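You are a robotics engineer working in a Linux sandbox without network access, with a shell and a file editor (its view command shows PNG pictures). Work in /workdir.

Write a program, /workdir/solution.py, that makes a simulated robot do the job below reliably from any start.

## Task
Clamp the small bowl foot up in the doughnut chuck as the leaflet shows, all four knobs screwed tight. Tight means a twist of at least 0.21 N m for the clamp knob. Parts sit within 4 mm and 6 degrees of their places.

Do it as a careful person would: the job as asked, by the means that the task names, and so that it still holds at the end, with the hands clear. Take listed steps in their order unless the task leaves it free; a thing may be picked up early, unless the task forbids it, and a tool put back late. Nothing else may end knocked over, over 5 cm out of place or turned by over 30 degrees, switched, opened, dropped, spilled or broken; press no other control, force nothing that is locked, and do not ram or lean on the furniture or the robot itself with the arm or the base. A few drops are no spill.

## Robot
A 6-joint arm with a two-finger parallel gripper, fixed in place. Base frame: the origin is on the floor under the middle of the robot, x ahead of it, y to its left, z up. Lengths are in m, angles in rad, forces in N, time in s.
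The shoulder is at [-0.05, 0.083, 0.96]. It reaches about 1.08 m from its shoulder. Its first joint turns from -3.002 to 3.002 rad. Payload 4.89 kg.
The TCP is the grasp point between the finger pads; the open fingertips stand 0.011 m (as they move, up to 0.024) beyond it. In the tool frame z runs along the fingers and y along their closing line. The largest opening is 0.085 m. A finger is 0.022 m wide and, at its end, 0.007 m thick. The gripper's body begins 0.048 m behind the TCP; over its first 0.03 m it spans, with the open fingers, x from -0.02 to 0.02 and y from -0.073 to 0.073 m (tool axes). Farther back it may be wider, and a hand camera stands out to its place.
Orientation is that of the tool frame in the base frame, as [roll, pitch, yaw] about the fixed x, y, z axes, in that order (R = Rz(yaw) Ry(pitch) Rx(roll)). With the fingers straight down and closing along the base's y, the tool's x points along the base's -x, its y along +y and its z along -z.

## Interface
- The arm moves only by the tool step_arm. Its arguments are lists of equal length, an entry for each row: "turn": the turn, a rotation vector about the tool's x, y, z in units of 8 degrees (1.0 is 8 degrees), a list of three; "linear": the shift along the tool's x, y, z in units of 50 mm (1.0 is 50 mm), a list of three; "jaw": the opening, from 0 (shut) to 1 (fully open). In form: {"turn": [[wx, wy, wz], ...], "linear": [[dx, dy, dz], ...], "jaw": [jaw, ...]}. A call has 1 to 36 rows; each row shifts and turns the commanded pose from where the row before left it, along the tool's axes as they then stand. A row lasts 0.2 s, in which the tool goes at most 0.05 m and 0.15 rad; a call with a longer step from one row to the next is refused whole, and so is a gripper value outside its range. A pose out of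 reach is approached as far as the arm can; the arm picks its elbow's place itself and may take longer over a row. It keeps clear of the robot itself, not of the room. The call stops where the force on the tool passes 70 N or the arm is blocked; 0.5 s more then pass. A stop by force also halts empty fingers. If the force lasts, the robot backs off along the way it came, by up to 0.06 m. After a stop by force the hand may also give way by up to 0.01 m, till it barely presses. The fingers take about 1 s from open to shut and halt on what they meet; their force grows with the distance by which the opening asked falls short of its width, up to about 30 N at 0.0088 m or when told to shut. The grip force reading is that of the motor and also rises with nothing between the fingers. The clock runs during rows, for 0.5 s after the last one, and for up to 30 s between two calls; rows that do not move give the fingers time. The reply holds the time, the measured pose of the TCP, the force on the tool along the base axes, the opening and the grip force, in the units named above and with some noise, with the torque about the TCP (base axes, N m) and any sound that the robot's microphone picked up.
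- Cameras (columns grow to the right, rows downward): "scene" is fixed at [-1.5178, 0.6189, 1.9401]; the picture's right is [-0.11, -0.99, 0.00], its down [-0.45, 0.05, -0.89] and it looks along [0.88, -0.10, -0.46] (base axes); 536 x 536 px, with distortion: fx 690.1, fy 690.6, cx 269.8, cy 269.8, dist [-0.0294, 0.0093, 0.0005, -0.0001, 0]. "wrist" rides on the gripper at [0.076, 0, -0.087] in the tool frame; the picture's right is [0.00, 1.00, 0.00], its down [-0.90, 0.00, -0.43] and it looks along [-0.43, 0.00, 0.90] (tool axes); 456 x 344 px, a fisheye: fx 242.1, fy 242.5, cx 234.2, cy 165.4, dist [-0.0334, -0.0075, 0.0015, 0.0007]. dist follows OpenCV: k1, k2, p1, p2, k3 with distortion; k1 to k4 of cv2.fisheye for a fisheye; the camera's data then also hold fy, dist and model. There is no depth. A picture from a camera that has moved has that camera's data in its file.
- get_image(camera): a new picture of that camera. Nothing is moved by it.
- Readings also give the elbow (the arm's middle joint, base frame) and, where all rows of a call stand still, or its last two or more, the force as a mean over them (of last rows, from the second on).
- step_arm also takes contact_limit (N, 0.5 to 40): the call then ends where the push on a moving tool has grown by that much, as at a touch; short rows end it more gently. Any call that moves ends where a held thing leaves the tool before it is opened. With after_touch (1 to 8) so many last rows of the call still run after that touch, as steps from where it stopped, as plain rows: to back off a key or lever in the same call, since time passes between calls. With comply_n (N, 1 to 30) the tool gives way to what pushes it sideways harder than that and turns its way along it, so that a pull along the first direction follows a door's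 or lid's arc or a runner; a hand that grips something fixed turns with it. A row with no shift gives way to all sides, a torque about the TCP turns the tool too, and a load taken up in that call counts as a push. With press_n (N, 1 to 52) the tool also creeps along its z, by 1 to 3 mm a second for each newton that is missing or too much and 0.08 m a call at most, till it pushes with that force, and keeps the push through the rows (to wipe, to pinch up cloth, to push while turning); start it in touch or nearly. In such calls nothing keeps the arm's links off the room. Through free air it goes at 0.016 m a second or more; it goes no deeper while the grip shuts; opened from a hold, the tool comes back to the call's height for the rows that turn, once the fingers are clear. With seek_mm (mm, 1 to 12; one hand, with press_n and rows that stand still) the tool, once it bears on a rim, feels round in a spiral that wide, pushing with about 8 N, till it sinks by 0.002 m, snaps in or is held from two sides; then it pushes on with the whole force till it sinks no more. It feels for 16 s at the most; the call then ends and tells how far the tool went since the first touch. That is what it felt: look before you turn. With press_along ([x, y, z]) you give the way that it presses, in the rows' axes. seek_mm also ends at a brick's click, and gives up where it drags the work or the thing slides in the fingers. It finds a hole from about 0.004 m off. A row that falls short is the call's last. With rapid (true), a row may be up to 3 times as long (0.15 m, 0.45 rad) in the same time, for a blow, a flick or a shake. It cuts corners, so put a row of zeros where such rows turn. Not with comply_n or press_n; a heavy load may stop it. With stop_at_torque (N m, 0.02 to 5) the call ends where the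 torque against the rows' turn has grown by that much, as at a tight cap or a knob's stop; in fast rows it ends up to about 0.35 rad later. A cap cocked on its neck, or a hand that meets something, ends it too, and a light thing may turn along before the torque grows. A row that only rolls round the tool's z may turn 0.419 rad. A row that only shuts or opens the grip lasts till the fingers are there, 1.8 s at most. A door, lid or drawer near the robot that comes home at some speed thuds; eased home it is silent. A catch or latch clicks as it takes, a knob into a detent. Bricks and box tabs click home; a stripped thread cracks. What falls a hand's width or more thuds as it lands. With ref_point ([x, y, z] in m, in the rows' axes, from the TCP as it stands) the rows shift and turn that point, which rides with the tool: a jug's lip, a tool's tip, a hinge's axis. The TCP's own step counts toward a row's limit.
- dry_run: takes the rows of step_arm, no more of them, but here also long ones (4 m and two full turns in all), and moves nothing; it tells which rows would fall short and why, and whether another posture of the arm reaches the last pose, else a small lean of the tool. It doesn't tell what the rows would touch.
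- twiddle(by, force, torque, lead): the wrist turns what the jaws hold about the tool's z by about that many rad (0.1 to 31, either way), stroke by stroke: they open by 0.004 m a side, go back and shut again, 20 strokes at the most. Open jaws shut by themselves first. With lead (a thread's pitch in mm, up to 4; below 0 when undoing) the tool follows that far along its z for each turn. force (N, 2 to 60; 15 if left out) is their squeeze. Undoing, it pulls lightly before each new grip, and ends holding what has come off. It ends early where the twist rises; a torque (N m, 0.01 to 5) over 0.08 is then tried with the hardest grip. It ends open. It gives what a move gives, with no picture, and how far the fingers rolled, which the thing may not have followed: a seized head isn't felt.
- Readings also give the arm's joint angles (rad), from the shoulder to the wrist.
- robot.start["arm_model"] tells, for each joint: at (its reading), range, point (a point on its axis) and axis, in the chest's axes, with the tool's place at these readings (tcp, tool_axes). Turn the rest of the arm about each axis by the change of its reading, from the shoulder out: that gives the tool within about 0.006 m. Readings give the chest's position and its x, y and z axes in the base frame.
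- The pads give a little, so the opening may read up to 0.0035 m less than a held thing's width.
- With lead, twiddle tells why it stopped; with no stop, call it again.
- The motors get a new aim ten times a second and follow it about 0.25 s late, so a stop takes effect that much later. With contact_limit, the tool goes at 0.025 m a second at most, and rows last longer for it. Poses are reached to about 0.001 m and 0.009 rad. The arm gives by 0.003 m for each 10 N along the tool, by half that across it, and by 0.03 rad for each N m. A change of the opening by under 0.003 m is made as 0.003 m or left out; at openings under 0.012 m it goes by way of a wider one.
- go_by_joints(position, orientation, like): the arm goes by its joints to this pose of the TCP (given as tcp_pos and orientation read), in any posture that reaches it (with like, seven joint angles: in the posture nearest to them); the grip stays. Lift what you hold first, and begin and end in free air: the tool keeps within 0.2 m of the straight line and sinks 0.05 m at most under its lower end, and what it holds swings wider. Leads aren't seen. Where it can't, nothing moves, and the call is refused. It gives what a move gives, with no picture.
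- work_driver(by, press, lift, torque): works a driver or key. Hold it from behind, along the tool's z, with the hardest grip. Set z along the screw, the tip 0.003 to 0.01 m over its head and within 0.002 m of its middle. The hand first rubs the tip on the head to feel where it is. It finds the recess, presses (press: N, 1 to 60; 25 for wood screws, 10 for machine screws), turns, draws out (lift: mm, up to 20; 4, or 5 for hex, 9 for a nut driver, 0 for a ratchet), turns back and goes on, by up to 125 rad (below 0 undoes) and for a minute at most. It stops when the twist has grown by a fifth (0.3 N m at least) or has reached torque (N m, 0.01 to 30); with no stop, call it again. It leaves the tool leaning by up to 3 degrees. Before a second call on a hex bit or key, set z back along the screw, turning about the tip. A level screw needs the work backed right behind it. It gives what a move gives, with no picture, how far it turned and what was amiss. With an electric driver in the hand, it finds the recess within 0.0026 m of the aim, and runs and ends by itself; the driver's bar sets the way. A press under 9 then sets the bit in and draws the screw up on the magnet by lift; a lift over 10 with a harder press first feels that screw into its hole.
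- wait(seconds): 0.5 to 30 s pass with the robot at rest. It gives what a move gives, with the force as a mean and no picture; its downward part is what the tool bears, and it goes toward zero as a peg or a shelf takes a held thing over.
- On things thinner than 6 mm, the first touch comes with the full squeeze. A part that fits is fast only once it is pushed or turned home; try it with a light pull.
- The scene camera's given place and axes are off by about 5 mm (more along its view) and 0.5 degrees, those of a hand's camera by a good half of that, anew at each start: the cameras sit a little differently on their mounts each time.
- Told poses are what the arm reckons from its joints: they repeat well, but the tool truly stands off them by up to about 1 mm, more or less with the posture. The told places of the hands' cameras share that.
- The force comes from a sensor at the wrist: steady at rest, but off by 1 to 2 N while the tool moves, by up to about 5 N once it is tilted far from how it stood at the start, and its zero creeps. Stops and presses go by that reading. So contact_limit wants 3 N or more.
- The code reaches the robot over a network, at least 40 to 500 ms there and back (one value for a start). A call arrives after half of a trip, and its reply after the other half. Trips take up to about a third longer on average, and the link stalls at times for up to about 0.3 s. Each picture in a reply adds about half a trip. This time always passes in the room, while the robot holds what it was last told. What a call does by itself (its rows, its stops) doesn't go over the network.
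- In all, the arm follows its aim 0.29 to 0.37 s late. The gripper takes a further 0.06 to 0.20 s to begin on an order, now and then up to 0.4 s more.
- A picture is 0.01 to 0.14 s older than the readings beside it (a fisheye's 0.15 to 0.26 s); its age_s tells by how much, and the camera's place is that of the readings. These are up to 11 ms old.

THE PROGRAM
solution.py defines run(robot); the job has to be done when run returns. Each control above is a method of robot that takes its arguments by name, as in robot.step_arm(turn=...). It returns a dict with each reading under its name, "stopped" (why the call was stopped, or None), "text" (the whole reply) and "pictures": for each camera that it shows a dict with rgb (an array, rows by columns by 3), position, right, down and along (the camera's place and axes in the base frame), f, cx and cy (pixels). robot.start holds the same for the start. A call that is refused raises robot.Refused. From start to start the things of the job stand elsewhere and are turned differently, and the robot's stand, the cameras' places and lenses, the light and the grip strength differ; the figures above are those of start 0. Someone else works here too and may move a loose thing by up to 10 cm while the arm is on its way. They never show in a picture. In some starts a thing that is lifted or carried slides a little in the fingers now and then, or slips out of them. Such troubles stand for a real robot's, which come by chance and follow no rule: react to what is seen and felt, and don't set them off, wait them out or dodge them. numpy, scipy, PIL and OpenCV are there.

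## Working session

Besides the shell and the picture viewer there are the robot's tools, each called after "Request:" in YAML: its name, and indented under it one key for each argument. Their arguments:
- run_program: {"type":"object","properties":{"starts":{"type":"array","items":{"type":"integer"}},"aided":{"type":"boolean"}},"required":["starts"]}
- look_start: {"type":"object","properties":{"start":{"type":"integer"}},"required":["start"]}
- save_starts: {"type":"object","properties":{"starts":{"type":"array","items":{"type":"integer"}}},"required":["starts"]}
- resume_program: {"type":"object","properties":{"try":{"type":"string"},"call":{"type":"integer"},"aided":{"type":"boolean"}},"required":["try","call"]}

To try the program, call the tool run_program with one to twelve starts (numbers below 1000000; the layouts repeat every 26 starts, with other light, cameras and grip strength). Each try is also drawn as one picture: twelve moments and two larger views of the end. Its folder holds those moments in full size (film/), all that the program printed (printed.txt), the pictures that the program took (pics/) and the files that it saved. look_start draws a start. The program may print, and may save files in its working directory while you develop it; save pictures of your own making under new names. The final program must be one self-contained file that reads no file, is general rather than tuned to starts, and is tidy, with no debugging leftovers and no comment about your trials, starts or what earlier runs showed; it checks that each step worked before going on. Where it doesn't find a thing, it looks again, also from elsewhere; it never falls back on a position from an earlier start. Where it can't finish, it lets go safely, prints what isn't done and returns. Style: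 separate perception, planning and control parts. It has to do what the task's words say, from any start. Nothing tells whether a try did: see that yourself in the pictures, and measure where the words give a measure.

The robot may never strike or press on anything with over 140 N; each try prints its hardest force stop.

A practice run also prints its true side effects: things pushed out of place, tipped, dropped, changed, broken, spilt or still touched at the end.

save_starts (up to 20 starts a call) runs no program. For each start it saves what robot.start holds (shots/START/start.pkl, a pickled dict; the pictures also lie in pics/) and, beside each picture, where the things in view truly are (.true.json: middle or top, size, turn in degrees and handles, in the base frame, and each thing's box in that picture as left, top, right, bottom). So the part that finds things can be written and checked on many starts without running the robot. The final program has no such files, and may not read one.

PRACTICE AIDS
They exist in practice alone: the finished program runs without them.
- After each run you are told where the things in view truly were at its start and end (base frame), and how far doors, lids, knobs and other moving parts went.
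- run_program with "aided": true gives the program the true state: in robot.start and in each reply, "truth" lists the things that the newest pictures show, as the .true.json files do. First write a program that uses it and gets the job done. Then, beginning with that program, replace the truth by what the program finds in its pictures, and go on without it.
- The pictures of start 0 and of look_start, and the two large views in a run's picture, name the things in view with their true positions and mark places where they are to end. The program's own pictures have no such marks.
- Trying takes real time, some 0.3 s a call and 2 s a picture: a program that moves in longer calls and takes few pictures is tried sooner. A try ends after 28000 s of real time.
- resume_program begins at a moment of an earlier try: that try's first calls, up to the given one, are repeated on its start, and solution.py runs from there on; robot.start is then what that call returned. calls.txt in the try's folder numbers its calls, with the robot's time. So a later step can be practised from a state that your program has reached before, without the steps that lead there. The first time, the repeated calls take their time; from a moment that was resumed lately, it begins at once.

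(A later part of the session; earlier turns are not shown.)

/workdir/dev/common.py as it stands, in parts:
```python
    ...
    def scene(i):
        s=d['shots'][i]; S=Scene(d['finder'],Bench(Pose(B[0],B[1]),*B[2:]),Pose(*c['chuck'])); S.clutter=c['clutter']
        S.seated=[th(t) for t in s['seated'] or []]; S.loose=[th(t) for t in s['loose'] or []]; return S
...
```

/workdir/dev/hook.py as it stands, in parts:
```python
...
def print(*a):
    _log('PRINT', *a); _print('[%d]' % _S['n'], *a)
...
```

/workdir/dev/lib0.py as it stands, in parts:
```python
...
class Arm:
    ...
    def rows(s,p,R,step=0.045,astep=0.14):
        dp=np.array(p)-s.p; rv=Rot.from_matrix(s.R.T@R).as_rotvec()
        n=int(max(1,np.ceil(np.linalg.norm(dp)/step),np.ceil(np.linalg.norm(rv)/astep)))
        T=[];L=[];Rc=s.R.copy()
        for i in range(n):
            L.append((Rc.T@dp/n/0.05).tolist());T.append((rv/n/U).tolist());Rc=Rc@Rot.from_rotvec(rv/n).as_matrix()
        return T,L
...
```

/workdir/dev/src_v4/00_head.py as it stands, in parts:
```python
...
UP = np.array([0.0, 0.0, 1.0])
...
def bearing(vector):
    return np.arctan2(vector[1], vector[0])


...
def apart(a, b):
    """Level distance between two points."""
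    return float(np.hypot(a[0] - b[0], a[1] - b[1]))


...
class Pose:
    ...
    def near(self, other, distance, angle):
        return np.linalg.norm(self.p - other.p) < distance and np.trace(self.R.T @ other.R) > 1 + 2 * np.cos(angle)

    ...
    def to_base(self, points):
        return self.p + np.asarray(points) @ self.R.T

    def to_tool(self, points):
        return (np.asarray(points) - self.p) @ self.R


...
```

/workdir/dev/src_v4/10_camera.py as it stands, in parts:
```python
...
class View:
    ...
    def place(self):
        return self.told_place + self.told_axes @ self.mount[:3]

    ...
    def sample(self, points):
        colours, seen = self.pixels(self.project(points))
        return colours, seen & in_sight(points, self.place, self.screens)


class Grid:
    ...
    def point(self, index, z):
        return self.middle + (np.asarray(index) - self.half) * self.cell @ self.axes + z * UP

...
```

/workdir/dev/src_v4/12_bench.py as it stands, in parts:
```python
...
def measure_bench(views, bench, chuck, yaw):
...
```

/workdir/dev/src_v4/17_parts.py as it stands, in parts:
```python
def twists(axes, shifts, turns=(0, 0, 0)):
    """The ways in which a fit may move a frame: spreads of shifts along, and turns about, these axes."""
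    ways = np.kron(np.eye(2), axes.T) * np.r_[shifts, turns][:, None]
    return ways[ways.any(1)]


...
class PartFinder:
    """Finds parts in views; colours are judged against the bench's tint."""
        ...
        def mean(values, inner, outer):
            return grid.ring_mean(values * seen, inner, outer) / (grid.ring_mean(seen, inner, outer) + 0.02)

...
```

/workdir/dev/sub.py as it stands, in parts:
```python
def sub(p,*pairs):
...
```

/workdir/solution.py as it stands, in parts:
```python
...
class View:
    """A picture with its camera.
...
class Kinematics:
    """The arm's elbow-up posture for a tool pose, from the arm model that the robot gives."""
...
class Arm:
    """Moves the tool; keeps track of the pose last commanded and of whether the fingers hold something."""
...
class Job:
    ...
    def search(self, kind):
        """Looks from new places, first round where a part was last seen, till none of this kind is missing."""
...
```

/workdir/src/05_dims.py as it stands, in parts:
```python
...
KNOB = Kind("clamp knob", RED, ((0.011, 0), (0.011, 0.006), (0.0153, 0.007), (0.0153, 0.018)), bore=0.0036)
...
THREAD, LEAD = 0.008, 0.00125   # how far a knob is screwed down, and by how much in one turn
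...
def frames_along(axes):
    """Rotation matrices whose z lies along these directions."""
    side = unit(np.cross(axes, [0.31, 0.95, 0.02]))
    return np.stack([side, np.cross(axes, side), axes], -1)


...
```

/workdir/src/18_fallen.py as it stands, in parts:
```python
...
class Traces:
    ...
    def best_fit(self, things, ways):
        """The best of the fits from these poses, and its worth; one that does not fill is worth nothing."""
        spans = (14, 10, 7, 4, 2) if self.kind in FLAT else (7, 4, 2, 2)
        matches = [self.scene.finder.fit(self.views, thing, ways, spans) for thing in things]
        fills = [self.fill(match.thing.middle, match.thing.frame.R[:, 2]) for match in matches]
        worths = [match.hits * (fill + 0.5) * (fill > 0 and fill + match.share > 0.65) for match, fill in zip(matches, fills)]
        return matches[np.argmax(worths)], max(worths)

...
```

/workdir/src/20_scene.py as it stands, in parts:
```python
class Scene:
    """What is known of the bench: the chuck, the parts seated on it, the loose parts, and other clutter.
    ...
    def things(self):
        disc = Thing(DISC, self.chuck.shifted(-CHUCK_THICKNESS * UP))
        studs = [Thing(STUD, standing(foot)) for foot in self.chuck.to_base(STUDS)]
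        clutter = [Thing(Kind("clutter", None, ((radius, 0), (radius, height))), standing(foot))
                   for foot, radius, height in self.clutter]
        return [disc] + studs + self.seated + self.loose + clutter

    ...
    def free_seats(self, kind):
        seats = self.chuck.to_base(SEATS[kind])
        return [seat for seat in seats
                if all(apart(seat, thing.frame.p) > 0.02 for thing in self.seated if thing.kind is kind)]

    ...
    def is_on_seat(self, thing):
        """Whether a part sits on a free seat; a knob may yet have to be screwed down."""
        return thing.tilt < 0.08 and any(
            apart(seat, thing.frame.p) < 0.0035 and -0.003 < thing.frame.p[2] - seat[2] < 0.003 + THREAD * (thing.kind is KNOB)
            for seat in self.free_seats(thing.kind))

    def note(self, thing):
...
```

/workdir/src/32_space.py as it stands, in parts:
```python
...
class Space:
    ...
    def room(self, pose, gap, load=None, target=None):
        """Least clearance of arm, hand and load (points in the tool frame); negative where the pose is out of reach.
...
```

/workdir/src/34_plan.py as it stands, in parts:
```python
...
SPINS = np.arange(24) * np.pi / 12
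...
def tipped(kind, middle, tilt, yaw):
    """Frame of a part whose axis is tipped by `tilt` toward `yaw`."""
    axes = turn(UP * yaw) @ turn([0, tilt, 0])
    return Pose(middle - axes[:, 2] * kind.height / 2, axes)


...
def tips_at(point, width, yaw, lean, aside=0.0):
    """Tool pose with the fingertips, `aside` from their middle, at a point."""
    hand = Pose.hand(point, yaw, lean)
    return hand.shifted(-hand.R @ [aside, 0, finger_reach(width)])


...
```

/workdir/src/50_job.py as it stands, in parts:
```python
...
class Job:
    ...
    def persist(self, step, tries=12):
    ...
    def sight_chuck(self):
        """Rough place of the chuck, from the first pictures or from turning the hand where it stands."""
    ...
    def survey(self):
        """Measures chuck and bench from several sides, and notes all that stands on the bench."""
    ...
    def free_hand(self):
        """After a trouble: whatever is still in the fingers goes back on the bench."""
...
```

```bash
cd /workdir && sed -n 1480,1830p solution.py
```

```text
            return all(space.distance(points + shift).min() > needed for shift in steps_along(way, 6))

        ways = []
        for slide in [0 * UP] + [length * direction for length in (0.02, 0.04, 0.07) for direction in directions]:
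            lifts = (0.02, 0.012, 0.005, 0.0005) if slide.any() else (0.02,)
            free = list(filter(is_free, (np.cumsum([lift * UP, slide, (0.07 - lift) * UP], axis=0) for lift in lifts)))
            ways += free[:1] + free[1:][-1:]
        return ways

    @staticmethod
    def lean_cost(lean):
        return 0.015 * lean + 0.02 * lean ** 2

    def pick_with(self, space, thing, grip, frame, ways):
        """The pick that uses this grip, without goals as yet; None where the hand has no room."""
        width, target = grip_width(thing.kind, grip.inverse() @ frame), np.array(cylinders_of(thing, 0.0))
        backing = [grip.shifted(-back * grip.R[:, 2]) for back in (0, 0.015, 0.035, 0.07)]
        room = space.least_room(backing, width + OPENING, self.least, target=target)
        for way in ways if room >= self.least else ():
            if space.least_room(map(grip.shifted, steps_along(way, 2)), width, self.least) >= self.least:
                hidden = 1 - np.mean(in_sight(thing.surface(), backing[-1].to_base(CAMERA), self.scene.screens()))
                cost = (0.002 * abs(wrap(grip.yaw - self.scene.bench.yaw)) - min(room, ROOMY) + 0.01 * hidden
                        + self.lean_cost(angle_between(grip.R[:, 2], -UP)) + 0.2 * (grip.p[2] - thing.middle[2])
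                        + 0.02 * self.failures_near(backing[-1]) + 0.008 * (width != HOLDS[thing.kind].width))
                return Pick(thing, frame, backing[-1], grip, [grip.shifted(shift) for shift in way], cost)
        return None

    def plan(self, space, thing, leans, goals, seats_it):
        """The best pick of a part after which it can be put at one of the goals."""
        ways, best = self.ways_out(space, thing), None
        for lean in leans if ways else ():
            picks = [self.pick_with(space, thing, grip, frame, ways) for grip, frame in grips(thing, lean)]
            for pick in sorted(filter(None, picks), key=lambda pick: pick.cost)[:8]:
                if best and pick.cost >= best.cost:
                    break
                if self.best_goal(space, thing.kind, pick.grip.inverse() @ pick.frame, goals, first_will_do=True):
                    best = replace(pick, lean=lean, goals=goals, seats_it=seats_it)
            if best and best.cost < self.lean_cost(lean + 0.2) - 0.2 * ROOMY:
                break
        return best

    def plan_seating(self, thing, space=None):
        """A pick after which the part can go straight onto the chuck."""
        kind = thing.kind
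        if thing.tilt > np.pi / 4 and kind not in SYMMETRIC:
            return None
        leans = LEANS[3:] if thing.on_its_side else LEANS[LEANS <= HOLDS[kind].lean]
        return self.plan(space or self.space(thing), thing, leans, self.seat_frames(kind), True)

    def rests_at(self, space, kind, spot, quarters):
        """Frames of a part that rests so many quarter turns from upright; on its side only where it can be stood up."""
        if quarters != 1:
            return [tipped(kind, spot + UP * kind.height / 2, quarters * np.pi / 2, spin) for spin in SPINS]
        frames = [tipped(kind, spot + UP * kind.radius, np.pi / 2, self.scene.bench.yaw + spin) for spin in SPINS[6:19:2]]
        upright = self.rests_at(space, kind, spot, 0)
        return [frame for frame in frames if self.plan(space, Thing(kind, frame), LEANS[3:4], upright, False)]

    def plan_move(self, thing, leans, quarters):
        """A pick that brings a part to a free spot, to rest there so many quarter turns from upright."""
        space = self.space(thing)
        for spot in self.free_spots(space, thing.kind, thing.middle, thing):
            pick = self.plan(space, thing, leans, self.rests_at(space, thing.kind, spot, quarters), False)
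            if pick:
                return pick
        return None

    def plan_shift(self, thing):
        """A pick that brings a part into the open, a quarter turn nearer to upright if there is room for that."""
        quarters = 1 if thing.on_its_side else 2 * (thing.kind is KNOB and thing.tilt > np.pi / 4)
        righting = self.plan_move(thing, LEANS[3:], quarters - 1) if quarters else None
        return righting or self.plan_move(thing, LEANS, quarters)

    def plan_room(self, thing):
        """A pick that takes a close neighbour away from a part."""
        def gap(other):
            return apart(other.middle, thing.middle) - other.kind.radius - thing.kind.radius

        neighbours = sorted((other for other in self.scene.loose if other is not thing and gap(other) < 0.05), key=gap)
        return next(filter(None, map(self.plan_shift, neighbours)), None)

    def next_pick(self, kind):
        """The best way to get on with the parts of this kind; None where the hand has no room for any."""
        plans = (self.plan_seating, self.plan_shift)
        for self.least, plan in (*product((0.001, -0.002), plans), (0.001, self.plan_room), *product((-0.005,), plans)):
            picks = [pick for pick in map(plan, self.scene.loose_of(kind)) if pick]
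            if picks:
                return min(picks, key=lambda pick: pick.cost)
        return None

    def early_shift(self):
        """A pick that moves a small part away from the chuck, if it could not be taken there in its turn."""
        for self.least, thing in product((0.001, -0.002), self.scene.loose_of(KNOB) + self.scene.loose_of(SLEEVE)):
            if apart(thing.middle, self.scene.chuck.p) < 0.2:
                pick = not self.plan_seating(thing, self.space_at_step(thing.kind, thing)) and self.plan_shift(thing)
                if pick:
                    return pick
        return None

    def adjusted(self, pick):
        """The same pick for the part's newest place; None if it has gone or the hand has no room any more."""
        thing, space = pick.thing, self.space(pick.thing)
        near = [(grip, frame) for grip, frame in grips(thing, pick.lean) if grip.near(pick.grip, 0.015, 0.15)]
        if thing not in self.scene.loose or not near:
            return None
        grip, frame = min(near, key=lambda choice: np.linalg.norm(choice[0].p - pick.grip.p))
        self.least -= 0.001
        fresh = self.pick_with(space, thing, grip, frame, self.ways_out(space, thing))
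        return fresh and replace(fresh, lean=pick.lean, goals=pick.goals, seats_it=pick.seats_it)

    def free_spots(self, space, kind, near, without=None, count=3):
        """A few places on the bench where a part stands free and can be taken for seating."""
        grid = Grid(self.scene.chuck.p, 0.3, 0.7, 0.015, self.scene.bench.yaw)
        points = grid.points(BENCH_Z).reshape(-1, 3)
        later = self.space_at_step(kind, without)
        around = np.min([where.distance(points + UP * z) for where in (space, later) for z in (0.005, 0.045)], 0)
        around, edge = around - kind.radius, self.scene.bench.room_at(points) - kind.radius
        score = (np.minimum(around, 0.05) + 0.5 * np.minimum(edge, 0.08) - 0.08 * np.linalg.norm(points - near, axis=1)
                 - np.maximum(np.linalg.norm(points - self.kinematics.shoulder, axis=1) - 0.85, 0))
        score[(around < 0.008) | (edge < 0.015)] = -np.inf
        for _ in range(15):
            spot = points[score.argmax()]
            if score.max() == -np.inf or count == 0:
                return
            score[np.linalg.norm(points - spot, axis=1) < 0.05] = -np.inf
            if self.plan(later, Thing(kind, standing(spot)), LEANS[:1], self.seat_frames(kind), True):
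                count -= 1
                yield spot

    def viewpoints(self, kind, point, distance):
        """Free poses from which the camera looks straight at a point, high enough to pass over a lost part."""
        space, poses = self.space(), []
        for swerve, lean in product((0, 0.75, -0.75, 1.5, -1.5, 2.2, -2.2), (-0.25, 0.05, 0.3, 0.65)):
            hand = Pose.hand(point, self.scene.bench.yaw + swerve, lean)
            pose = hand.shifted(-hand.R @ (CAMERA + distance * CAMERA_AXIS))
            if (pose.p[2] > BENCH_Z + 0.08 + 1.5 * kind.radius and space.room(pose, OPEN) > 0.02
                    and not self.failures_near(pose)
                    and in_sight(point[None], pose.to_base(CAMERA), self.scene.screens())[0]):
                poses.append(pose)
        return poses

    def best_view(self, kind, camera, points, weights):
        """A pose that shows the weightiest point that can be seen at all, and as much as may be of the others."""
        def gain(pose):
            return weights @ camera.shows(points, pose) * (1 - 0.04 * abs(wrap(pose.yaw - self.scene.bench.yaw)))

        for focus in np.argsort(-weights)[:200]:
            poses = self.viewpoints(kind, points[focus], max(0.3, 0.26 + kind.radius))
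            if poses:
                return max(poses, key=gain)
            weights[focus] = 0
        raise Trouble("no place to look from")

    def views_round(self, lead):
        """Three poses that show a lead from sides as different as may be, and from above if they can."""
        poses, eyes = self.viewpoints(lead.kind, lead.point, 0.2 + 1.5 * lead.kind.radius), [lead.view.place]
        for _ in range(min(3, len(poses))):
            places = np.array([pose.to_base(CAMERA) for pose in poses])
            best = np.argmax(np.linalg.norm(places[:, None] - eyes, axis=-1).min(1) + 1.5 * places[:, 2])
            eyes.append(places[best])
            yield poses.pop(best)


# --------------------------------------------------------------------- control

class Arm:
    """Moves the tool; keeps track of the pose last commanded and of whether the fingers hold something."""

    ROWS = 36

    def __init__(self, robot, kinematics):
        self.robot, self.kinematics = robot, kinematics
        self.mount, self.held_width = np.zeros(6), 0.0
        self._read(robot.start)
        self.aim, self.jaw = self.pose, min(self.gap / OPEN, 1.0)

    def _read(self, reply):
        self.pose = Pose(np.array(reply["tcp_pos"]), Rotation.from_euler("xyz", reply["orientation"]).as_matrix())
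        self.gap, self.stopped = reply["finger_gap"], reply["stopped"] or ""

    def _call(self, control, **arguments):
        try:
            reply = control(**arguments)
        except self.robot.Refused as refusal:
            raise Trouble(f"a move was refused ({refusal})") from refusal
        self._read(reply)
        return reply

    def _rows(self, poses, **options):
        turns, shifts, last = [], [], self.aim
        for pose in poses:
            turns.append((turn_vector(last.R.T @ pose.R) / np.radians(8)).tolist())
            shifts.append((last.to_tool(pose.p) / 0.05).tolist())
            last = pose
        self._call(self.robot.step_arm, turn=turns, linear=shifts, jaw=[self.jaw] * len(poses), **options)
        self.aim = self.pose if self.stopped else last
        if self.held_width and (self.gap < self.held_width / 3 or "left the tool" in self.stopped):
            self.held_width = 0.0
            raise Slipped("the part left the fingers")

    def _follow(self, poses):
        """Through these poses in free air, and at rest in the last."""
        poses = poses + [poses[-1]] * 2
        for first in range(0, len(poses), self.ROWS):
            self._rows(poses[first:first + self.ROWS])
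            if self.stopped:
                raise Trouble(f"the arm was {self.stopped}")
        # In free air the tool stands within one motor step of what was commanded.
        shift, twist = self.pose.p - self.aim.p, turn_vector(self.pose.R @ self.aim.R.T)
        self.aim = Pose(self.pose.p - np.clip(shift, -0.0007, 0.0007),
                        turn(twist - np.clip(twist, -0.006, 0.006)) @ self.aim.R)

    def travel(self, *corners, step=0.028):
        for way in (corners, corners[-1:]):
            self._follow(self.kinematics.through([self.aim, *way], step) or [self.aim])
            if self.pose.near(corners[-1], 0.003, 0.03):
                return
        raise Trouble("the arm fell short of its pose")

    def align(self, pose, point):
        """Goes to a near pose, and trims till this point of the tool frame stands plumb over its place."""
        self.travel(pose, step=0.01)
        for _ in range(3):
            miss = at_height(pose.to_base(point) - self.pose.to_base(point), 0.0)
            if np.linalg.norm(miss) < 0.0006:
                return
            self._follow([self.aim.shifted(0.7 * miss)])

    def feel(self, shift, limit=4.0):
        """Straight along `shift` till the tool touches something; True if it did."""
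        start, count = self.aim, int(np.clip(np.ceil(np.linalg.norm(shift) / 0.004), 1, self.ROWS))
        self._rows([start.shifted(shift * (row + 1) / count) for row in range(count)], contact_limit=limit)
        if "row's line" in self.stopped:
            self.aim = start.shifted(unit(shift) * (unit(shift) @ (self.pose.p - start.p)))
        return bool(self.stopped)

    def creep(self, place, limit):
        """Straight to a place where there may be little room; a touch on the way is a trouble."""
        if np.linalg.norm(place - self.aim.p) > 0.0004 and self.feel(place - self.aim.p, limit):
            raise Trouble("the hand touched something on its way")

    def reach_for(self, place):
        """Like `creep`, but the fingertips may brush what the part stands on at the very end."""
        way = place - self.aim.p
        if self.feel(way, 6):
            if np.linalg.norm(place - self.pose.p) > 0.003:
                raise Trouble("the hand touched something on its way")
            self._follow([self.aim.shifted(-0.001 * unit(way))])

    def seek(self):
        """Presses down lightly and feels round for the hole or peg that the held part should meet."""
        self._rows([self.aim] * 2, press_n=8, seek_mm=4, press_along=(-UP @ self.aim.R).tolist())
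        self.aim = self.pose

    def open_to(self, gap):
        self.held_width, self.jaw = 0.0, min(gap / OPEN, 1.0)
        if abs(self.gap - gap) > 0.001:
            self._rows([self.aim] * 3)

    def shut_on(self, width):
        self.jaw = 0.0
        self._rows([self.aim] * 3)
        if not -0.005 < self.gap - width < 0.003:
            raise Trouble(f"the fingers shut to {self.gap * 1000:.0f} mm instead of {width * 1000:.0f} mm")
        self.held_width = self.gap

    def screw(self, angle, torque, lead):
        """Turns what is between the fingers; returns the angle rolled and whether the torque was reached."""
        reply = self._call(self.robot.twiddle, by=angle, force=15, torque=torque, lead=lead * 1000)
        self.aim, self.held_width, self.jaw = self.pose, 0.0, min(self.gap / OPEN, 1.0)
        if "shut on nothing" in reply["text"]:
            raise Slipped("the knob left the fingers")
        return abs(reply.get("fingers rolled", 0.0)), "rose to the torque" in reply["text"]

    def look(self):
        picture = self.robot.get_image(camera="wrist")["pictures"]["wrist"]
        return View(picture, self.mount, self.pose, self.gap)


# --------------------------------------------------------------------- the job

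class Job:
    """Takes the leaflet's steps in their order, checks each, and mends what goes wrong."""

    TORQUE = 0.32

    def __init__(self, robot):
        self.start, self.kinematics = robot.start, Kinematics(robot.start)
        self.arm = Arm(robot, self.kinematics)
        self.scene = self.planner = self.camera = None
        self.load, self.last_seen = None, None

    def do(self):
        self.survey()
        self.persist(self.clear_chuck_side)
        for kind in PARTS:
            self.persist(lambda: self.seat_all(kind))
        self.persist(self.check_knobs)
        self.stand_clear()

    def persist(self, step, tries=12):
        for left in reversed(range(tries)):
            try:
                return step()
            except Trouble as trouble:
                if not left or isinstance(trouble, Hopeless):
                    raise
                print(f"Trying again: {trouble}.")
                self.free_hand()

    # Looking

    def look(self):
        view = self.arm.look()
        view.screens = self.scene.screens()
        return view

    def sight_chuck(self):
        """Rough place of the chuck, from the first pictures or from turning the hand where it stands."""
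        arm, home = self.arm, self.arm.pose
        views = [View(self.start["pictures"]["scene"]), View(self.start["pictures"]["wrist"], arm.mount, home, arm.gap)]
        for swerve in (0, 0.9, -0.9, None):
            tinted = [(view, bench_tint(view)) for view in views]
            middle, score = max([spot_chuck(*pair) for pair in tinted if pair[1] is not None] + [(None, 0.0)],
                                key=lambda found: found[1])
            if score > 0.3:
                return middle
            if swerve is not None:
                arm.travel(Pose.hand(home.p, bearing(home.p) + swerve, 0.3))
                views = [arm.look()]
        raise Trouble("the chuck is nowhere in sight")

    def survey(self):
        """Measures chuck and bench from several sides, and notes all that stands on the bench."""
        arm, middle = self.arm, self.sight_chuck()
        arm.open_to(OPEN)
        arm.travel(Pose.hand(at_height(middle - 0.12 * heading(bearing(middle)), 1.1), bearing(middle)))
        first = arm.look()
        green = bench_tint(first)
        if green is None:
            raise Trouble("no bench in view")
        middle = spot_chuck(first, green)[0]
        yaw = bench_facing(first, green, middle)
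        around, views = standing(at_height(middle, 0.0), yaw), []
        for place, swerve in (((0, -0.2, 1.0), 0), ((0.01, -0.02, 0.96), -1.2), ((0.03, 0, 0.94), 0),
                              ((0.01, 0.02, 0.96), 1.2), ((0, 0.2, 1.0), 0), ((0, 0.45, 1.0), 0)):
            arm.travel(self.kinematics.within_reach(Pose.hand(around.to_base(place), yaw + swerve)))
            views.append(arm.look())
        chuck = measure_chuck(views[:5], middle, green)
        self.scene = Scene(PartFinder(green), measure_bench([first, *views[::2], views[-1]], green, chuck.p, yaw), chuck)
        self.planner, self.camera = Planner(self.kinematics, self.scene), views[-1]
        for view in views:
```

```bash
cd /workdir && sed -n 1830,2140p solution.py
```

```text
        for view in views:
            view.screens = self.scene.screens()
        self.scene.update(views)
        self.scene.note_clutter(views)

    def look_from(self, pose):
        self.go(pose)
        self.arm.open_to(OPEN)
        return self.look()

    def search(self, kind):
        """Looks from new places, first round where a part was last seen, till none of this kind is missing."""
        scene, followed = self.scene, []
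        points = scene.resting_places(kind)
        near = scene.chuck.p if self.last_seen is None else self.last_seen
        unseen = 0.1 + np.exp(-np.sum((points - near)[:, :2] ** 2, 1) / 0.15 ** 2)
        for count in range(24):
            if kind not in scene.missing():
                break
            view = self.look_from(self.planner.best_view(kind, self.camera, points, unseen))
            unseen *= 0.9 * 0.05 ** view.shows(points)
            scene.update([view])
            fresh = [lead for lead in leads(kind, view, scene)
                     if sum(lead.passes(point) < 0.02 for point in followed) <= count // 8]
            for lead in sorted(fresh[:4], key=lambda lead: apart(lead.point, near))[:2]:
                if kind in scene.missing():
                    followed.append(lead.point)
                    scene.examine(lead, [view] + [self.look_from(pose) for pose in self.planner.views_round(lead)])
            if count == 5:
                scene.fallen = None
        scene.fallen = None

    # Moving parts

    def go(self, pose):
        load = None
        if self.load:
            sunk = self.load.surface() - slack(self.load.kind) * UP @ pose.R
            load = np.concatenate([self.load.surface(), sunk])
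        try:
            self.arm.travel(*self.planner.space().route(self.arm.aim, pose, self.arm.gap, load)[1:])
        except Trouble:
            self.planner.failed.append(pose)
            raise

    def take(self, pick):
        """Looks at the part once more, grips it and lifts it clear."""
        arm, kind = self.arm, pick.thing.kind
        self.last_seen = pick.thing.middle
        self.go(pick.hover)
        arm.open_to(pick.width + OPENING)
        self.scene.update([self.look()], pick.thing.middle)
        pick = self.planner.adjusted(pick)
        if pick is None:
            raise Trouble(f"the {kind.name} is not where it was, or something has come in its way")
        arm.travel(pick.hover, step=0.01)
        self.scene.loose.remove(pick.thing)
        try:
            arm.reach_for(pick.grip.p)
            arm.shut_on(pick.width)
            self.load = in_fingers(Thing(kind, pick.frame), arm.pose, arm.gap)
            for pose in pick.exits[:-1]:
                arm.creep(pose.p, 15)
        except Trouble:
            self.back_out(pick)
            raise
        arm.travel(pick.exits[-1], step=0.02)
        self.check_load()

    def back_out(self, pick):
        """After a pick that failed: leaves the part where it was, and goes back the way the hand came."""
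        arm = self.arm
        if not self.load or arm.held_width:
            self.planner.failed.append(pick.hover)
        if arm.held_width:
            arm.feel(pick.grip.p - arm.aim.p, 15)
        self.scene.fallen = pick.thing.kind if self.load or arm.gap > 0.004 else None
        self.load = None
        arm.open_to(pick.width + OPENING)
        arm.travel(pick.hover, step=0.012)

    def check_load(self):
        """Measures anew how the part lies in the fingers."""
        match = self.scene.finder.fit_held(self.look(), self.load, slack(self.load.kind))
        if match.good:
            self.load = in_fingers(match.thing, self.arm.pose, self.arm.gap)

    def height_over(self, goal):
        return (self.arm.pose @ self.load.frame).p[2] - goal.p[2]

    def hover_over(self, goal, rise):
        self.arm.align((goal @ self.load.frame.inverse()).shifted(UP * rise), self.load.frame.p)

    def lower(self, goal, enough):
        """Lowers the part by feel; True if it came to rest no more than `enough` over the goal."""
        for limit in (4, 6):
            touched = self.arm.feel(-UP * (self.height_over(goal) + 0.005), limit)
            if self.height_over(goal) < enough:
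                return touched or self.arm.feel(-UP * 0.008)
        return False

    def bring(self, goals):
        """Carries the part to over the best of these frames, and returns that frame."""
        kind, held = self.load.kind, self.load.frame
        goal = self.planner.best_goal(self.planner.space(), kind, held, goals)
        if goal is None:
            raise Trouble(f"the hand has no room to put the {kind.name} down")
        self.go((goal @ held.inverse()).shifted(UP * self.planner.entry(kind, goal)))
        return goal

    def let_go(self, goal):
        arm, kind, hold = self.arm, self.load.kind, HOLDS[self.load.kind]
        rise = self.planner.entry(kind, goal) - self.height_over(goal)
        if goal.p[2] > CHUCK_Z - 0.005:
            arm.creep(arm.aim.p + hold.ease * UP, 15)
        gap, self.load, self.last_seen = grip_width(kind, self.load.frame) + hold.spare, None, goal.p
        arm.open_to(gap)
        arm.creep(arm.aim.p + rise * UP, 10)

    def set_down(self, goals):
        """Puts the part on the bench; unless it came down upright and where expected, it has to be looked for."""
        kind, goal = self.load.kind, self.bring(goals)
        self.arm.feel(-UP * (self.height_over(goal) + 0.04))
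        thing, as_expected = Thing(kind, goal), abs(self.height_over(goal)) < 0.004
        self.let_go(goal)
        if as_expected and thing.stands_on_bench:
            self.scene.loose.append(thing)
        else:
            self.scene.fallen = kind

    def free_hand(self):
        """After a trouble: whatever is still in the fingers goes back on the bench."""
        if self.load and self.arm.held_width:
            kind, place = self.load.kind, self.arm.pose.to_base(self.load.middle)
            for spot in self.planner.free_spots(self.planner.space(), kind, place):
                try:
                    return self.set_down([standing(spot, spin) for spin in SPINS])
                except Trouble as trouble:
                    print(f"While putting the {kind.name} down: {trouble}.")
                    if not self.arm.held_width:
                        break
            else:
                raise Hopeless(f"no place to put the {kind.name} down")
        if self.load:
            self.scene.fallen = self.load.kind
            self.last_seen, self.load = self.arm.pose.to_base(self.load.middle), None

    # The leaflet's steps

    def clear_chuck_side(self):
        """Small parts that the growing stack would shut in are moved out beforehand."""
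        for _ in range(8):
            for kind in self.scene.missing():
                self.search(kind)
            pick = self.planner.early_shift()
            if pick is None:
                return
            self.take(pick)
            self.set_down(pick.goals)

    def seat_all(self, kind):
        shifts = 0
        while True:
            self.search(kind)
            if not self.scene.free_seats(kind):
                return
            if not self.scene.loose_of(kind):
                raise Hopeless(f"a {kind.name} is nowhere to be seen")
            pick = self.planner.next_pick(kind)
            if pick is None:
                self.last_seen = self.scene.loose_of(kind)[0].middle
                self.scene.forget(kind)
                raise Trouble(f"the hand has no room to take the {kind.name}")
            shifts += not pick.seats_it
            if shifts > 8:
                raise Hopeless(f"the {kind.name} can't be brought to where it can be taken")
            self.take(pick)
            if pick.seats_it:
                self.seat(self.bring(pick.goals))
            else:
                self.set_down(pick.goals)

    def seat(self, goal):
        """Fits the held part onto its seat, which it hangs over, and checks the result."""
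        kind = self.load.kind
        entry = self.planner.entry(kind, goal)
        for attempt in range(4):
            self.check_load()
            self.hover_over(goal, entry)
            if self.insert(goal):
                break
            self.arm.creep(self.arm.aim.p + UP * (entry - self.height_over(goal)), 15)
        else:
            raise Trouble(f"the {kind.name} does not go onto its seat")
        if kind is KNOB:
            self.load, self.last_seen = None, goal.p
            self.tighten(goal.p, THREAD)
        else:
            self.let_go(goal)
        self.confirm(Thing(kind, goal))

    def insert(self, goal):
        """Lowers the part onto its seat, feeling round if it lands on a pin or stud; True if it went on."""
        arm, kind = self.arm, self.load.kind
        for second in (False, True):
            if kind is KNOB:
                self.lower(goal, THREAD + 0.004)
                if arm.feel(UP * 0.005, 5):
                    return True
            elif self.lower(goal, HOLDS[kind].drop + 0.006 + slack(kind) * (kind is SLEEVE)):
                if kind is SLEEVE and self.height_over(goal) > 0.003:
                    # It may stand on the rim pad's edge; drawn outward against its stud, it goes by.
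                    arm.creep(arm.aim.p + 0.001 * UP + 0.0015 * unit(goal.p - self.scene.chuck.p), 15)
                    arm.feel(-0.014 * UP, 6)
                return True
            if second or kind not in (BLOCK, SLEEVE, KNOB):
                return False
            arm.seek()

    def tighten(self, seat, rise):
        """Screws down the knob between the fingers, which stands so far over its seat."""
        arm, tool_z = self.arm, seat[2] + HOLDS[KNOB].tips + finger_reach(HOLDS[KNOB].width)
        for angle in (3, 20, 20, 20, 20, 20):
            rolled, tight = arm.screw(angle, self.TORQUE, LEAD)
            rise = max(rise - rolled * LEAD / (2 * np.pi), 0.0)
            if tight:
                break
            arm.align(Pose.hand(at_height(seat, tool_z + rise), arm.pose.yaw), np.zeros(3))
        arm.creep(arm.aim.p + 0.03 * UP, 10)
        if not tight:
            raise Trouble("the knob does not get tight")

    def press_collar(self, seat):
        """Presses on the collar on both sides of the bowl's foot; True if its top lies at the right height."""
        arm, gap = self.arm, 0.056
        flush = Pose.hand(seat + UP * (COLLAR.height + finger_reach(gap)), arm.pose.yaw)
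        arm.open_to(gap)
        arm.travel(flush.shifted(0.03 * UP))
        arm.feel(-0.036 * UP)
        if arm.pose.p[2] > flush.p[2] + 0.003:
            arm.seek()
        miss = arm.pose.p[2] - flush.p[2]
        arm.creep(arm.aim.p + 0.035 * UP, 15)
        return abs(miss) < 0.004

    def confirm(self, thing):
        """Checks that a part that was let go sits on its seat; block and sleeves were felt to go onto pin and studs."""
        if thing.kind is COLLAR:
            sits = self.press_collar(thing.frame.p)
        elif thing.kind in (BLOCK, SLEEVE):
            sits = True
        else:
            match = self.scene.finder.fit_free([self.look()], thing)
            sits = match.good and self.scene.is_on_seat(match.thing)
        if not sits:
            self.scene.fallen = thing.kind
            raise Trouble(f"the {thing.kind.name} does not sit on its seat")
        self.scene.seated.append(thing)

    def check_knobs(self):
        """Once all are on, each knob is tried again, crosswise."""
        scene, hold = self.scene, HOLDS[KNOB]
        self.seat_all(KNOB)
        for seat in scene.chuck.to_base(SEATS[KNOB])[[0, 2, 1, 3]]:
            knob = min(scene.seated, key=lambda thing: np.linalg.norm(thing.frame.p - seat))
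            grip = Pose.hand(at_height(seat, knob.frame.p[2] + hold.tips + finger_reach(hold.width)), scene.bench.yaw)
            self.go(grip.shifted(0.03 * UP))
            self.arm.open_to(hold.width + hold.spare)
            scene.seated.remove(knob)
            self.last_seen = seat
            self.arm.creep(grip.p, 6)
            self.tighten(seat, knob.frame.p[2] - seat[2])
            self.confirm(Thing(KNOB, standing(seat)))

    def stand_clear(self):
        bench = self.scene.bench
        self.go(Pose.hand(bench.frame.to_base([-0.12, 0.1, 0.32]), bench.yaw))

    def give_up(self):
        """Puts down what is held, where it is if nowhere else, and takes the hand away."""
        try:
            self.free_hand()
        except Trouble:
            self.arm.feel(-UP * (self.arm.pose.p[2] - BENCH_Z))
            self.load = None
            self.arm.open_to(self.arm.gap + OPENING)
        if self.scene:
            self.stand_clear()

    def left_to_do(self):
        kinds = [kind for kind in PARTS if self.scene is None or self.scene.free_seats(kind)]
        return ", ".join(kind.name for kind in kinds) or "the last check of the knobs"


def run(robot):
    job = Job(robot)
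    try:
        job.do()
        print("Done: the bowl is clamped and all four knobs are tight.")
    except Trouble as trouble:
        print(f"Stopped: {trouble}. Not done: {job.left_to_do()}.")
        with suppress(Trouble):
            job.give_up()
```

```bash
cd /workdir && python3 - <<'E'
import ast,re,collections
src=open('solution.py').read()
t=ast.parse(src)
defs=[]
for n in ast.walk(t):
    if isinstance(n,(ast.FunctionDef,ast.ClassDef)): defs.append(n.name)
for n in t.body:
    if isinstance(n,ast.Assign):
        for x in ast.walk(n.targets[0]):
            if isinstance(x,ast.Name): defs.append(x.id)
    if isinstance(n,(ast.Import,ast.ImportFrom)):
        for a in n.names: defs.append(a.asname or a.name)
for d in sorted(set(defs)):
    c=len(re.findall(r'\b'+d+r'\b',src))
    if c<2: print('unused',d)
# attrs stored but never loaded
st=collections.Counter();ld=collections.Counter()
for n in ast.walk(t):
    if isinstance(n,ast.Attribute):
        (st if isinstance(n.ctx,ast.Store) else ld)[n.attr]+=1
print('attrs never read',[a for a in st if not ld[a]])
# locals never read
for f in ast.walk(t):
    if isinstance(f,ast.FunctionDef):
        s={x.id for x in ast.walk(f) if isinstance(x,ast.Name) and isinstance(x.ctx,ast.Store)}|{a.arg for a in f.args.args}
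        l={x.id for x in ast.walk(f) if isinstance(x,ast.Name) and isinstance(x.ctx,ast.Load)}
        u=s-l-{'_','self'}
        if u: print(f.name,u)
L=src.split('\n')
print([ (i+1,len(l)) for i,l in enumerate(L) if len(l)>120])
print([l for l in L if re.search(r'open\(|pickle|truth|imwrite|\.save',l)])
E
```

```text
unused __matmul__
unused run
attrs never read []
seat {'attempt'}
[(866, 121), (907, 124), (941, 123), (961, 126), (970, 123), (1055, 127), (1078, 124), (1192, 123), (1272, 122), (1279, 121), (1361, 127), (1533, 122), (1828, 121)]
[]
```

```bash
cd /workdir && cp -r src dev/src_v5 && awk 'length>120{print FILENAME": "FNR": "$0}' src/*.py; cat dev/sub.py; cat dev/build.py
```

```text
src/17_parts.py: 167:     distances = np.array([np.linalg.norm(view.place - point) * (1 if view.sample(point[None] + UP * 0.03)[1][0] else 1.5)
src/18_fallen.py: 39:     middles = [np.argwhere(labels == 1 + index).mean(0).astype(int) for index in np.argsort(-sizes) if sizes[index] > least]
src/18_fallen.py: 73:         middles = random.choice(seeds, size) - np.einsum("...ij,...j", frames_along(axes), random.choice(self.shape, size))
src/18_fallen.py: 93:         worths = [match.hits * (fill + 0.5) * (fill > 0 and fill + match.share > 0.65) for match, fill in zip(matches, fills)]
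src/18_fallen.py: 102:             resting = self.best_fit(things[0].resting() + rough.resting(), twists(np.eye(3), (0.01, 0.01, 0), (0, 0, 0.2)))
src/20_scene.py: 82:             apart(seat, thing.frame.p) < 0.0035 and -0.003 < thing.frame.p[2] - seat[2] < 0.003 + THREAD * (thing.kind is KNOB)
src/20_scene.py: 105:         covered &= self.bench.frame.to_tool(points)[..., 0] < min([foot for foot, _, _ in self.bench.cards] + [1.0]) - 0.012
src/32_space.py: 28:             rows.append([*middle, *thing.frame.R[:, 2], radius + margin, (last - first) * (high - low) / 2 + margin, bore])
src/32_space.py: 108:             """Above a pose, drawn toward the front of the chuck by parts of the way (across, along), or hanging plumb."""
src/32_space.py: 115:             needed = min([margin] + [room - 0.002 + 4 * margin * np.linalg.norm(pose.p - near.p) for near, room in ends])
src/34_plan.py: 65:             yield tips_at(frame.to_base(UP * hold.along) + depth, hold.width, bearing(-way * frame.R[:, 2]), way * lean), frame
src/34_plan.py: 237:         frames = [tipped(kind, spot + UP * kind.radius, np.pi / 2, self.scene.bench.yaw + spin) for spin in SPINS[6:19:2]]
src/50_job.py: 73:         self.scene = Scene(PartFinder(green), measure_bench([first, *views[::2], views[-1]], green, chuck.p, yaw), chuck)
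def sub(p,*pairs):
    s=open(p).read()
    for a,b in zip(pairs[::2],pairs[1::2]):
        if isinstance(a,tuple):
            i=s.index(a[0]); j=s.index(a[1],i) if a[1] else len(s); s=s[:i]+b+s[j:]
        else:
            assert s.count(a)==1,(p,a,s.count(a)); s=s.replace(a,b)
    open(p,'w').write(s)
import glob,sys
def source(extra=()):
    return ''.join(open(f).read() for f in sorted(glob.glob('/workdir/src/*.py'))+list(extra))
if __name__=='__main__':
    open('/workdir/solution.py','w').write(source(sys.argv[1:]))
```

```bash
cd /workdir && python3 - <<'E'
exec(open('dev/sub.py').read())
sub('src/17_parts.py',
"""    distances = np.array([np.linalg.norm(view.place - point) * (1 if view.sample(point[None] + UP * 0.03)[1][0] else 1.5)
                          for view in views])
""",
"""    hidden = np.array([not view.sample(point[None] + UP * 0.03)[1][0] for view in views])
    distances = np.linalg.norm([view.place - point for view in views], axis=1) * (1 + 0.5 * hidden)
""")
sub('src/18_fallen.py',
"""    middles = [np.argwhere(labels == 1 + index).mean(0).astype(int) for index in np.argsort(-sizes) if sizes[index] > least]
""",
"""    middles = [np.argwhere(labels == 1 + index).mean(0).astype(int)
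               for index in np.argsort(-sizes) if sizes[index] > least]
""",
"""        middles = random.choice(seeds, size) - np.einsum("...ij,...j", frames_along(axes), random.choice(self.shape, size))
""",
"""        middles = random.choice(seeds, size)
        middles -= np.einsum("...ij,...j", frames_along(axes), random.choice(self.shape, size))
""",
"""        worths = [match.hits * (fill + 0.5) * (fill > 0 and fill + match.share > 0.65) for match, fill in zip(matches, fills)]
""",
"""        worths = [match.hits * (fill + 0.5) * (fill > 0 and fill + match.share > 0.65)
                  for match, fill in zip(matches, fills)]
""",
"""            resting = self.best_fit(things[0].resting() + rough.resting(), twists(np.eye(3), (0.01, 0.01, 0), (0, 0, 0.2)))
""",
"""            level = twists(np.eye(3), (0.01, 0.01, 0), (0, 0, 0.2))
            resting = self.best_fit(things[0].resting() + rough.resting(), level)
""")
sub('src/20_scene.py',
"""        return thing.tilt < 0.08 and any(
            apart(seat, thing.frame.p) < 0.0035 and -0.003 < thing.frame.p[2] - seat[2] < 0.003 + THREAD * (thing.kind is KNOB)
            for seat in self.free_seats(thing.kind))
""",
"""        place, highest = thing.frame.p, 0.003 + THREAD * (thing.kind is KNOB)
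        return thing.tilt < 0.08 and any(apart(seat, place) < 0.0035 and -0.003 < place[2] - seat[2] < highest
                                         for seat in self.free_seats(thing.kind))
""",
"""        covered &= self.bench.frame.to_tool(points)[..., 0] < min([foot for foot, _, _ in self.bench.cards] + [1.0]) - 0.012
""",
"""        nearest_card = min((foot for foot, _, _ in self.bench.cards), default=1.0)
        covered &= self.bench.frame.to_tool(points)[..., 0] < nearest_card - 0.012
""")
sub('src/32_space.py',
"""            rows.append([*middle, *thing.frame.R[:, 2], radius + margin, (last - first) * (high - low) / 2 + margin, bore])
""",
"""            half = (last - first) * (high - low) / 2
            rows.append([*middle, *thing.frame.R[:, 2], radius + margin, half + margin, bore])
""",
'''"""Above a pose, drawn toward the front of the chuck by parts of the way (across, along), or hanging plumb."""''',
'''"""Above a pose, drawn toward the chuck's front by parts of the way (across, along), or hanging plumb."""''',
"""            needed = min([margin] + [room - 0.002 + 4 * margin * np.linalg.norm(pose.p - near.p) for near, room in ends])
            return self.room(pose, gap, load) > needed
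""",
"""            eased = [room - 0.002 + 4 * margin * np.linalg.norm(pose.p - near.p) for near, room in ends]
            return self.room(pose, gap, load) > min(margin, *eased)
""")
sub('src/34_plan.py',
"""            yield tips_at(frame.to_base(UP * hold.along) + depth, hold.width, bearing(-way * frame.R[:, 2]), way * lean), frame
""",
"""            point = frame.to_base(UP * hold.along) + depth
            yield tips_at(point, hold.width, bearing(-way * frame.R[:, 2]), way * lean), frame
""",
"""        frames = [tipped(kind, spot + UP * kind.radius, np.pi / 2, self.scene.bench.yaw + spin) for spin in SPINS[6:19:2]]
""",
"""        frames = [tipped(kind, spot + UP * kind.radius, np.pi / 2, yaw) for yaw in self.scene.bench.yaw + SPINS[6:19:2]]
""")
sub('src/50_job.py',
"""        self.scene = Scene(PartFinder(green), measure_bench([first, *views[::2], views[-1]], green, chuck.p, yaw), chuck)
""",
"""        bench = measure_bench([first, *views[::2], views[-1]], green, chuck.p, yaw)
        self.scene = Scene(PartFinder(green), bench, chuck)
""",
"for attempt in range(4):","for _ in range(4):")
E
awk 'length>120{print FILENAME": "FNR": "$0}' src/*.py; cat dev/hook.py; cat src/00_head.py | head -40
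```

```text
import pickle, sys, time
np.set_printoptions(precision=4, suppress=True, linewidth=250)
_run, _LOG, _SHOTS, _S = run, [], [], {}
_WORD = {BLOCK: 'block', PAD: 'pad', BOWL: 'bowl', COLLAR: 'collar', SLEEVE: 'stop sleeve', RING: 'clamp ring', KNOB: 'clamp knob'}
def _log(*a): _LOG.append('%3d %6.1f ' % (_S['n'], _S['t']) + ' '.join(str(x) for x in a))
def _pk(t): return (PARTS.index(t.kind), t.frame.p, t.frame.R)
class _R:
    def __init__(s, r): s.r, s.start, s.Refused = r, r.start, r.Refused
    def __getattr__(s, name):
        def f(**k):
            rep = getattr(s.r, name)(**k); _S['n'] += 1; _S['t'] = rep.get('time_s', _S['t']); _S['rep'] = rep
            if name != 'get_image':
                o = {a: b for a, b in k.items() if a not in ('turn', 'linear', 'jaw', 'press_along')}
                _log('  ', name[:4], len(k.get('jaw', [])), o or '', np.array(rep['tcp_pos']), 'gap %.4f' % rep['finger_gap'], 'F', np.round(rep['ft_force'], 1), (rep['stopped'] or '')[8:75],
                     ('M %s ' % rep['moment'] + ' '.join(rep['text'].split('elbow')[-1][28:260].split())) if name == 'twiddle' or 'seek_mm' in k else '', rep.get('sound', ''), rep.get('sounds', ''))
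            return rep
        return f
def _truth(kind, p):
    T = [t for t in _S.get('truth') or [] if _WORD[kind] in t['name']]
    if not T: return ''
    t = min(T, key=lambda t: np.linalg.norm(p - t['centre']))
    return 'fit-true %s tilt %s yaw %s' % (np.round((p - t['centre']) * 1000, 1), t['tilt'], t['yaw'])
def _wrap(cls, name, after=None, before=None):
    f = getattr(cls, name)
    def g(s, *a, **k):
        if before: before(s, *a)
        r = f(s, *a, **k)
        if after: after(s, r, *a)
        return r
    setattr(cls, name, g)
def _shot(s, v):
    rep = _S['rep']; _S['truth'] = rep.get('truth'); pic = dict(rep['pictures']['wrist']); pic['rgb'] = cv2.imencode('.png', pic['rgb'])[1]
    fr = sys._getframe(2); tag = [f.f_code.co_name for f in (fr, fr.f_back, fr.f_back.f_back) if f.f_code.co_name not in ('look', 'look_from')][0]
    j = _S['job']
    _SHOTS.append(dict(n=_S['n'], tag=tag, pic=pic, p=s.pose.p, R=s.pose.R, gap=s.gap, truth=rep.get('truth'), load=j.load and _pk(j.load),
                       seated=j.scene and [_pk(t) for t in j.scene.seated], loose=j.scene and [_pk(t) for t in j.scene.loose]))
    _log('LOOK', len(_SHOTS) - 1, tag)
_wrap(Arm, 'look', _shot)
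def _m(m): return 'hits %d share %.2f tilt %.1f yaw %.1f %s' % (m.hits, m.share, np.degrees(m.thing.tilt), np.degrees(bearing(m.thing.frame.R[:, 0])), _truth(m.thing.kind, m.thing.middle))
_wrap(PartFinder, 'fit_held', lambda s, m, v, load, sl: _log('HELD', load.kind.name, 'moved', np.round((v.tool.to_tool(m.thing.middle) - load.middle) * 1000, 1), _m(m)))
_wrap(PartFinder, 'fit_free', lambda s, m, v, t: _log('SEATED', t.kind.name, 'off', np.round((m.thing.middle - t.middle) * 1000, 1), _m(m)))
_wrap(Job, 'take', before=lambda s, p: _log('TAKE', p.thing.kind.name, np.round(s.scene.bench.frame.to_tool(p.thing.middle), 3), 'tilt %.0f lean %.0f yaw %.0f seats %s cost %.4f' % (np.degrees(p.thing.tilt), np.degrees(p.lean), np.degrees(wrap(p.grip.yaw - s.scene.bench.yaw)), p.seats_it, p.cost)))
_wrap(Planner, 'adjusted', lambda s, r, p: _log('ADJ', r and np.round((r.grip.p - p.grip.p) * 1000, 1), _truth(p.thing.kind, p.thing.middle)))
_wrap(Job, 'lower', lambda s, r, g, e: _log('LOWER', r, '%.1f mm' % (1000 * s.height_over(g))))
_wrap(Job, 'survey', lambda s, r: _log('SURVEY', s.scene.chuck.p, s.arm.mount, 'missing', [k.name for k in s.scene.missing()]))
_wrap(Scene, 'examine', before=lambda s, l, v: _log('LEAD', l.kind.name, np.round(s.bench.frame.to_tool(l.point), 3), len(v)))
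_wrap(Traces, 'part', lambda s, m: _log('TRACES', m and _m(m), m and np.round(s.scene.bench.frame.to_tool(m.thing.middle), 3), m and 'fill %.2f' % s.fill(m.thing.middle, m.thing.frame.R[:, 2])))
_wrap(Job, 'press_collar', lambda s, r, seat: _log('PRESS', r, '%.1f' % (1000 * (s.arm.pose.p[2] - 0.035 - seat[2] - 0.008 - finger_reach(0.056)))))
_print = print
def print(*a):
    _log('PRINT', *a); _print('[%d]' % _S['n'], *a)
def run(robot):
    _S.update(n=0, t=0); init = Job.__init__
    def init2(s, r): init(s, r); _S['job'] = s
    Job.__init__ = init2; t0 = time.process_time()
    try: _run(_R(robot))
    finally:
        j = _S['job']; sc = j.scene
        _print('calls', _S['n'], 'pics', len(_SHOTS), 'cpu %.0f' % (time.process_time() - t0))
        open('log.txt', 'w').write('\n'.join(_LOG) + '\n')
        pickle.dump(dict(shots=_SHOTS, mount=j.arm.mount, model={k: robot.start[k] for k in ('arm_model', 'chest position')},
                         scene=sc and dict(green=sc.finder.bench, chuck=(sc.chuck.p, sc.chuck.R), bench=(sc.bench.frame.p, sc.bench.frame.R, sc.bench.low, sc.bench.high, sc.bench.cards), clutter=sc.clutter)), open('shots.pkl', 'wb'))
_travel0 = Arm.travel
def _travel(s, *c, **k):
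    try: return _travel0(s, *c, **k)
    except Trouble as t:
        if 'fell short' in str(t):
            _log('SHORT', s.pose.p - c[-1].p, turn_vector(c[-1].R.T @ s.pose.R), 'want', c[-1].p, c[-1].R.ravel(), ' '.join(_S['rep']['text'].split()))
            if _S.get('halt'): raise Hopeless('halt')
        raise
Arm.travel = _travel
"""Clamp the small bowl, foot up, in the doughnut chuck.

The leaflet's order: centring block, rim pad, bowl, cork collar, four stop
sleeves, clamp ring, four clamp knobs.

The file has four parts: perception (pictures to places), planning (places to
poses and paths), control (poses to calls of the robot) and the job itself.
Lengths are in metres, angles in radians, forces in newtons.
"""
from contextlib import suppress
from dataclasses import dataclass, replace
from functools import cached_property, lru_cache
from itertools import product

import cv2
import numpy as np
from scipy import ndimage
from scipy.optimize import least_squares
from scipy.spatial.transform import Rotation

UP = np.array([0.0, 0.0, 1.0])
BENCH_Z = 0.74


class Trouble(Exception):
    """A step did not work; the message says what was seen or felt."""


class Slipped(Trouble):
    """The part that was held is no longer in the fingers."""


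class Hopeless(Trouble):
    """Trying again would not help."""


def unit(vector):
    return vector / np.maximum(np.linalg.norm(vector, axis=-1, keepdims=True), 1e-12)
```

```bash
cd /workdir && python3 - <<'E'
exec(open('dev/sub.py').read())
sub('src/00_head.py',
'''    """Trying again would not help."""

''','''    """Trying again would not help."""


# A fit to a picture that shows too little fails inside numpy or OpenCV; that is a trouble like any other.
TROUBLES = (Trouble, ValueError, IndexError, cv2.error)

''')
sub('src/50_job.py',
"""        self.start, self.kinematics = robot.start, Kinematics(robot.start)
        self.arm = Arm(robot, self.kinematics)
""",
"""        self.kinematics = Kinematics(robot.start)
        self.arm = arm = Arm(robot, self.kinematics)
        pictures, self.home = robot.start["pictures"], arm.pose
        self.first_views = [View(pictures["scene"]), View(pictures["wrist"], arm.mount, arm.pose, arm.gap)]
""",
"""        self.survey()
""","""        self.persist(self.survey, tries=3)
""",
"""            except Trouble as trouble:
                if not left or""","""            except TROUBLES as trouble:
                if not left or""",
'''        """Rough place of the chuck, from the first pictures or from turning the hand where it stands."""
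        arm, home = self.arm, self.arm.pose
        views = [View(self.start["pictures"]["scene"]), View(self.start["pictures"]["wrist"], arm.mount, home, arm.gap)]
''','''        """Rough place of the chuck, from the first pictures or from turning the hand where it stood at first."""
        arm, home = self.arm, self.home
        views, self.first_views = self.first_views, []
''',
"""        arm, middle = self.arm, self.sight_chuck()
""","""        self.arm.mount[:] = 0
        arm, middle = self.arm, self.sight_chuck()
""",
"""        try:
            self.free_hand()
        except Trouble:
""","""        try:
            self.free_hand()
        except TROUBLES:
""",
"""    except Trouble as trouble:
        print(f"Stopped""","""    except TROUBLES as trouble:
        print(f"Stopped""",
"with suppress(Trouble):","with suppress(*TROUBLES):")
E
grep -n "self.start" src/*.py; python3 dev/build.py dev/hook.py; awk 'length>120{print FILENAME": "FNR": "$0}' src/*.py; python3 -c "import ast;ast.parse(open('solution.py').read())"
```

```text
(no output)
```

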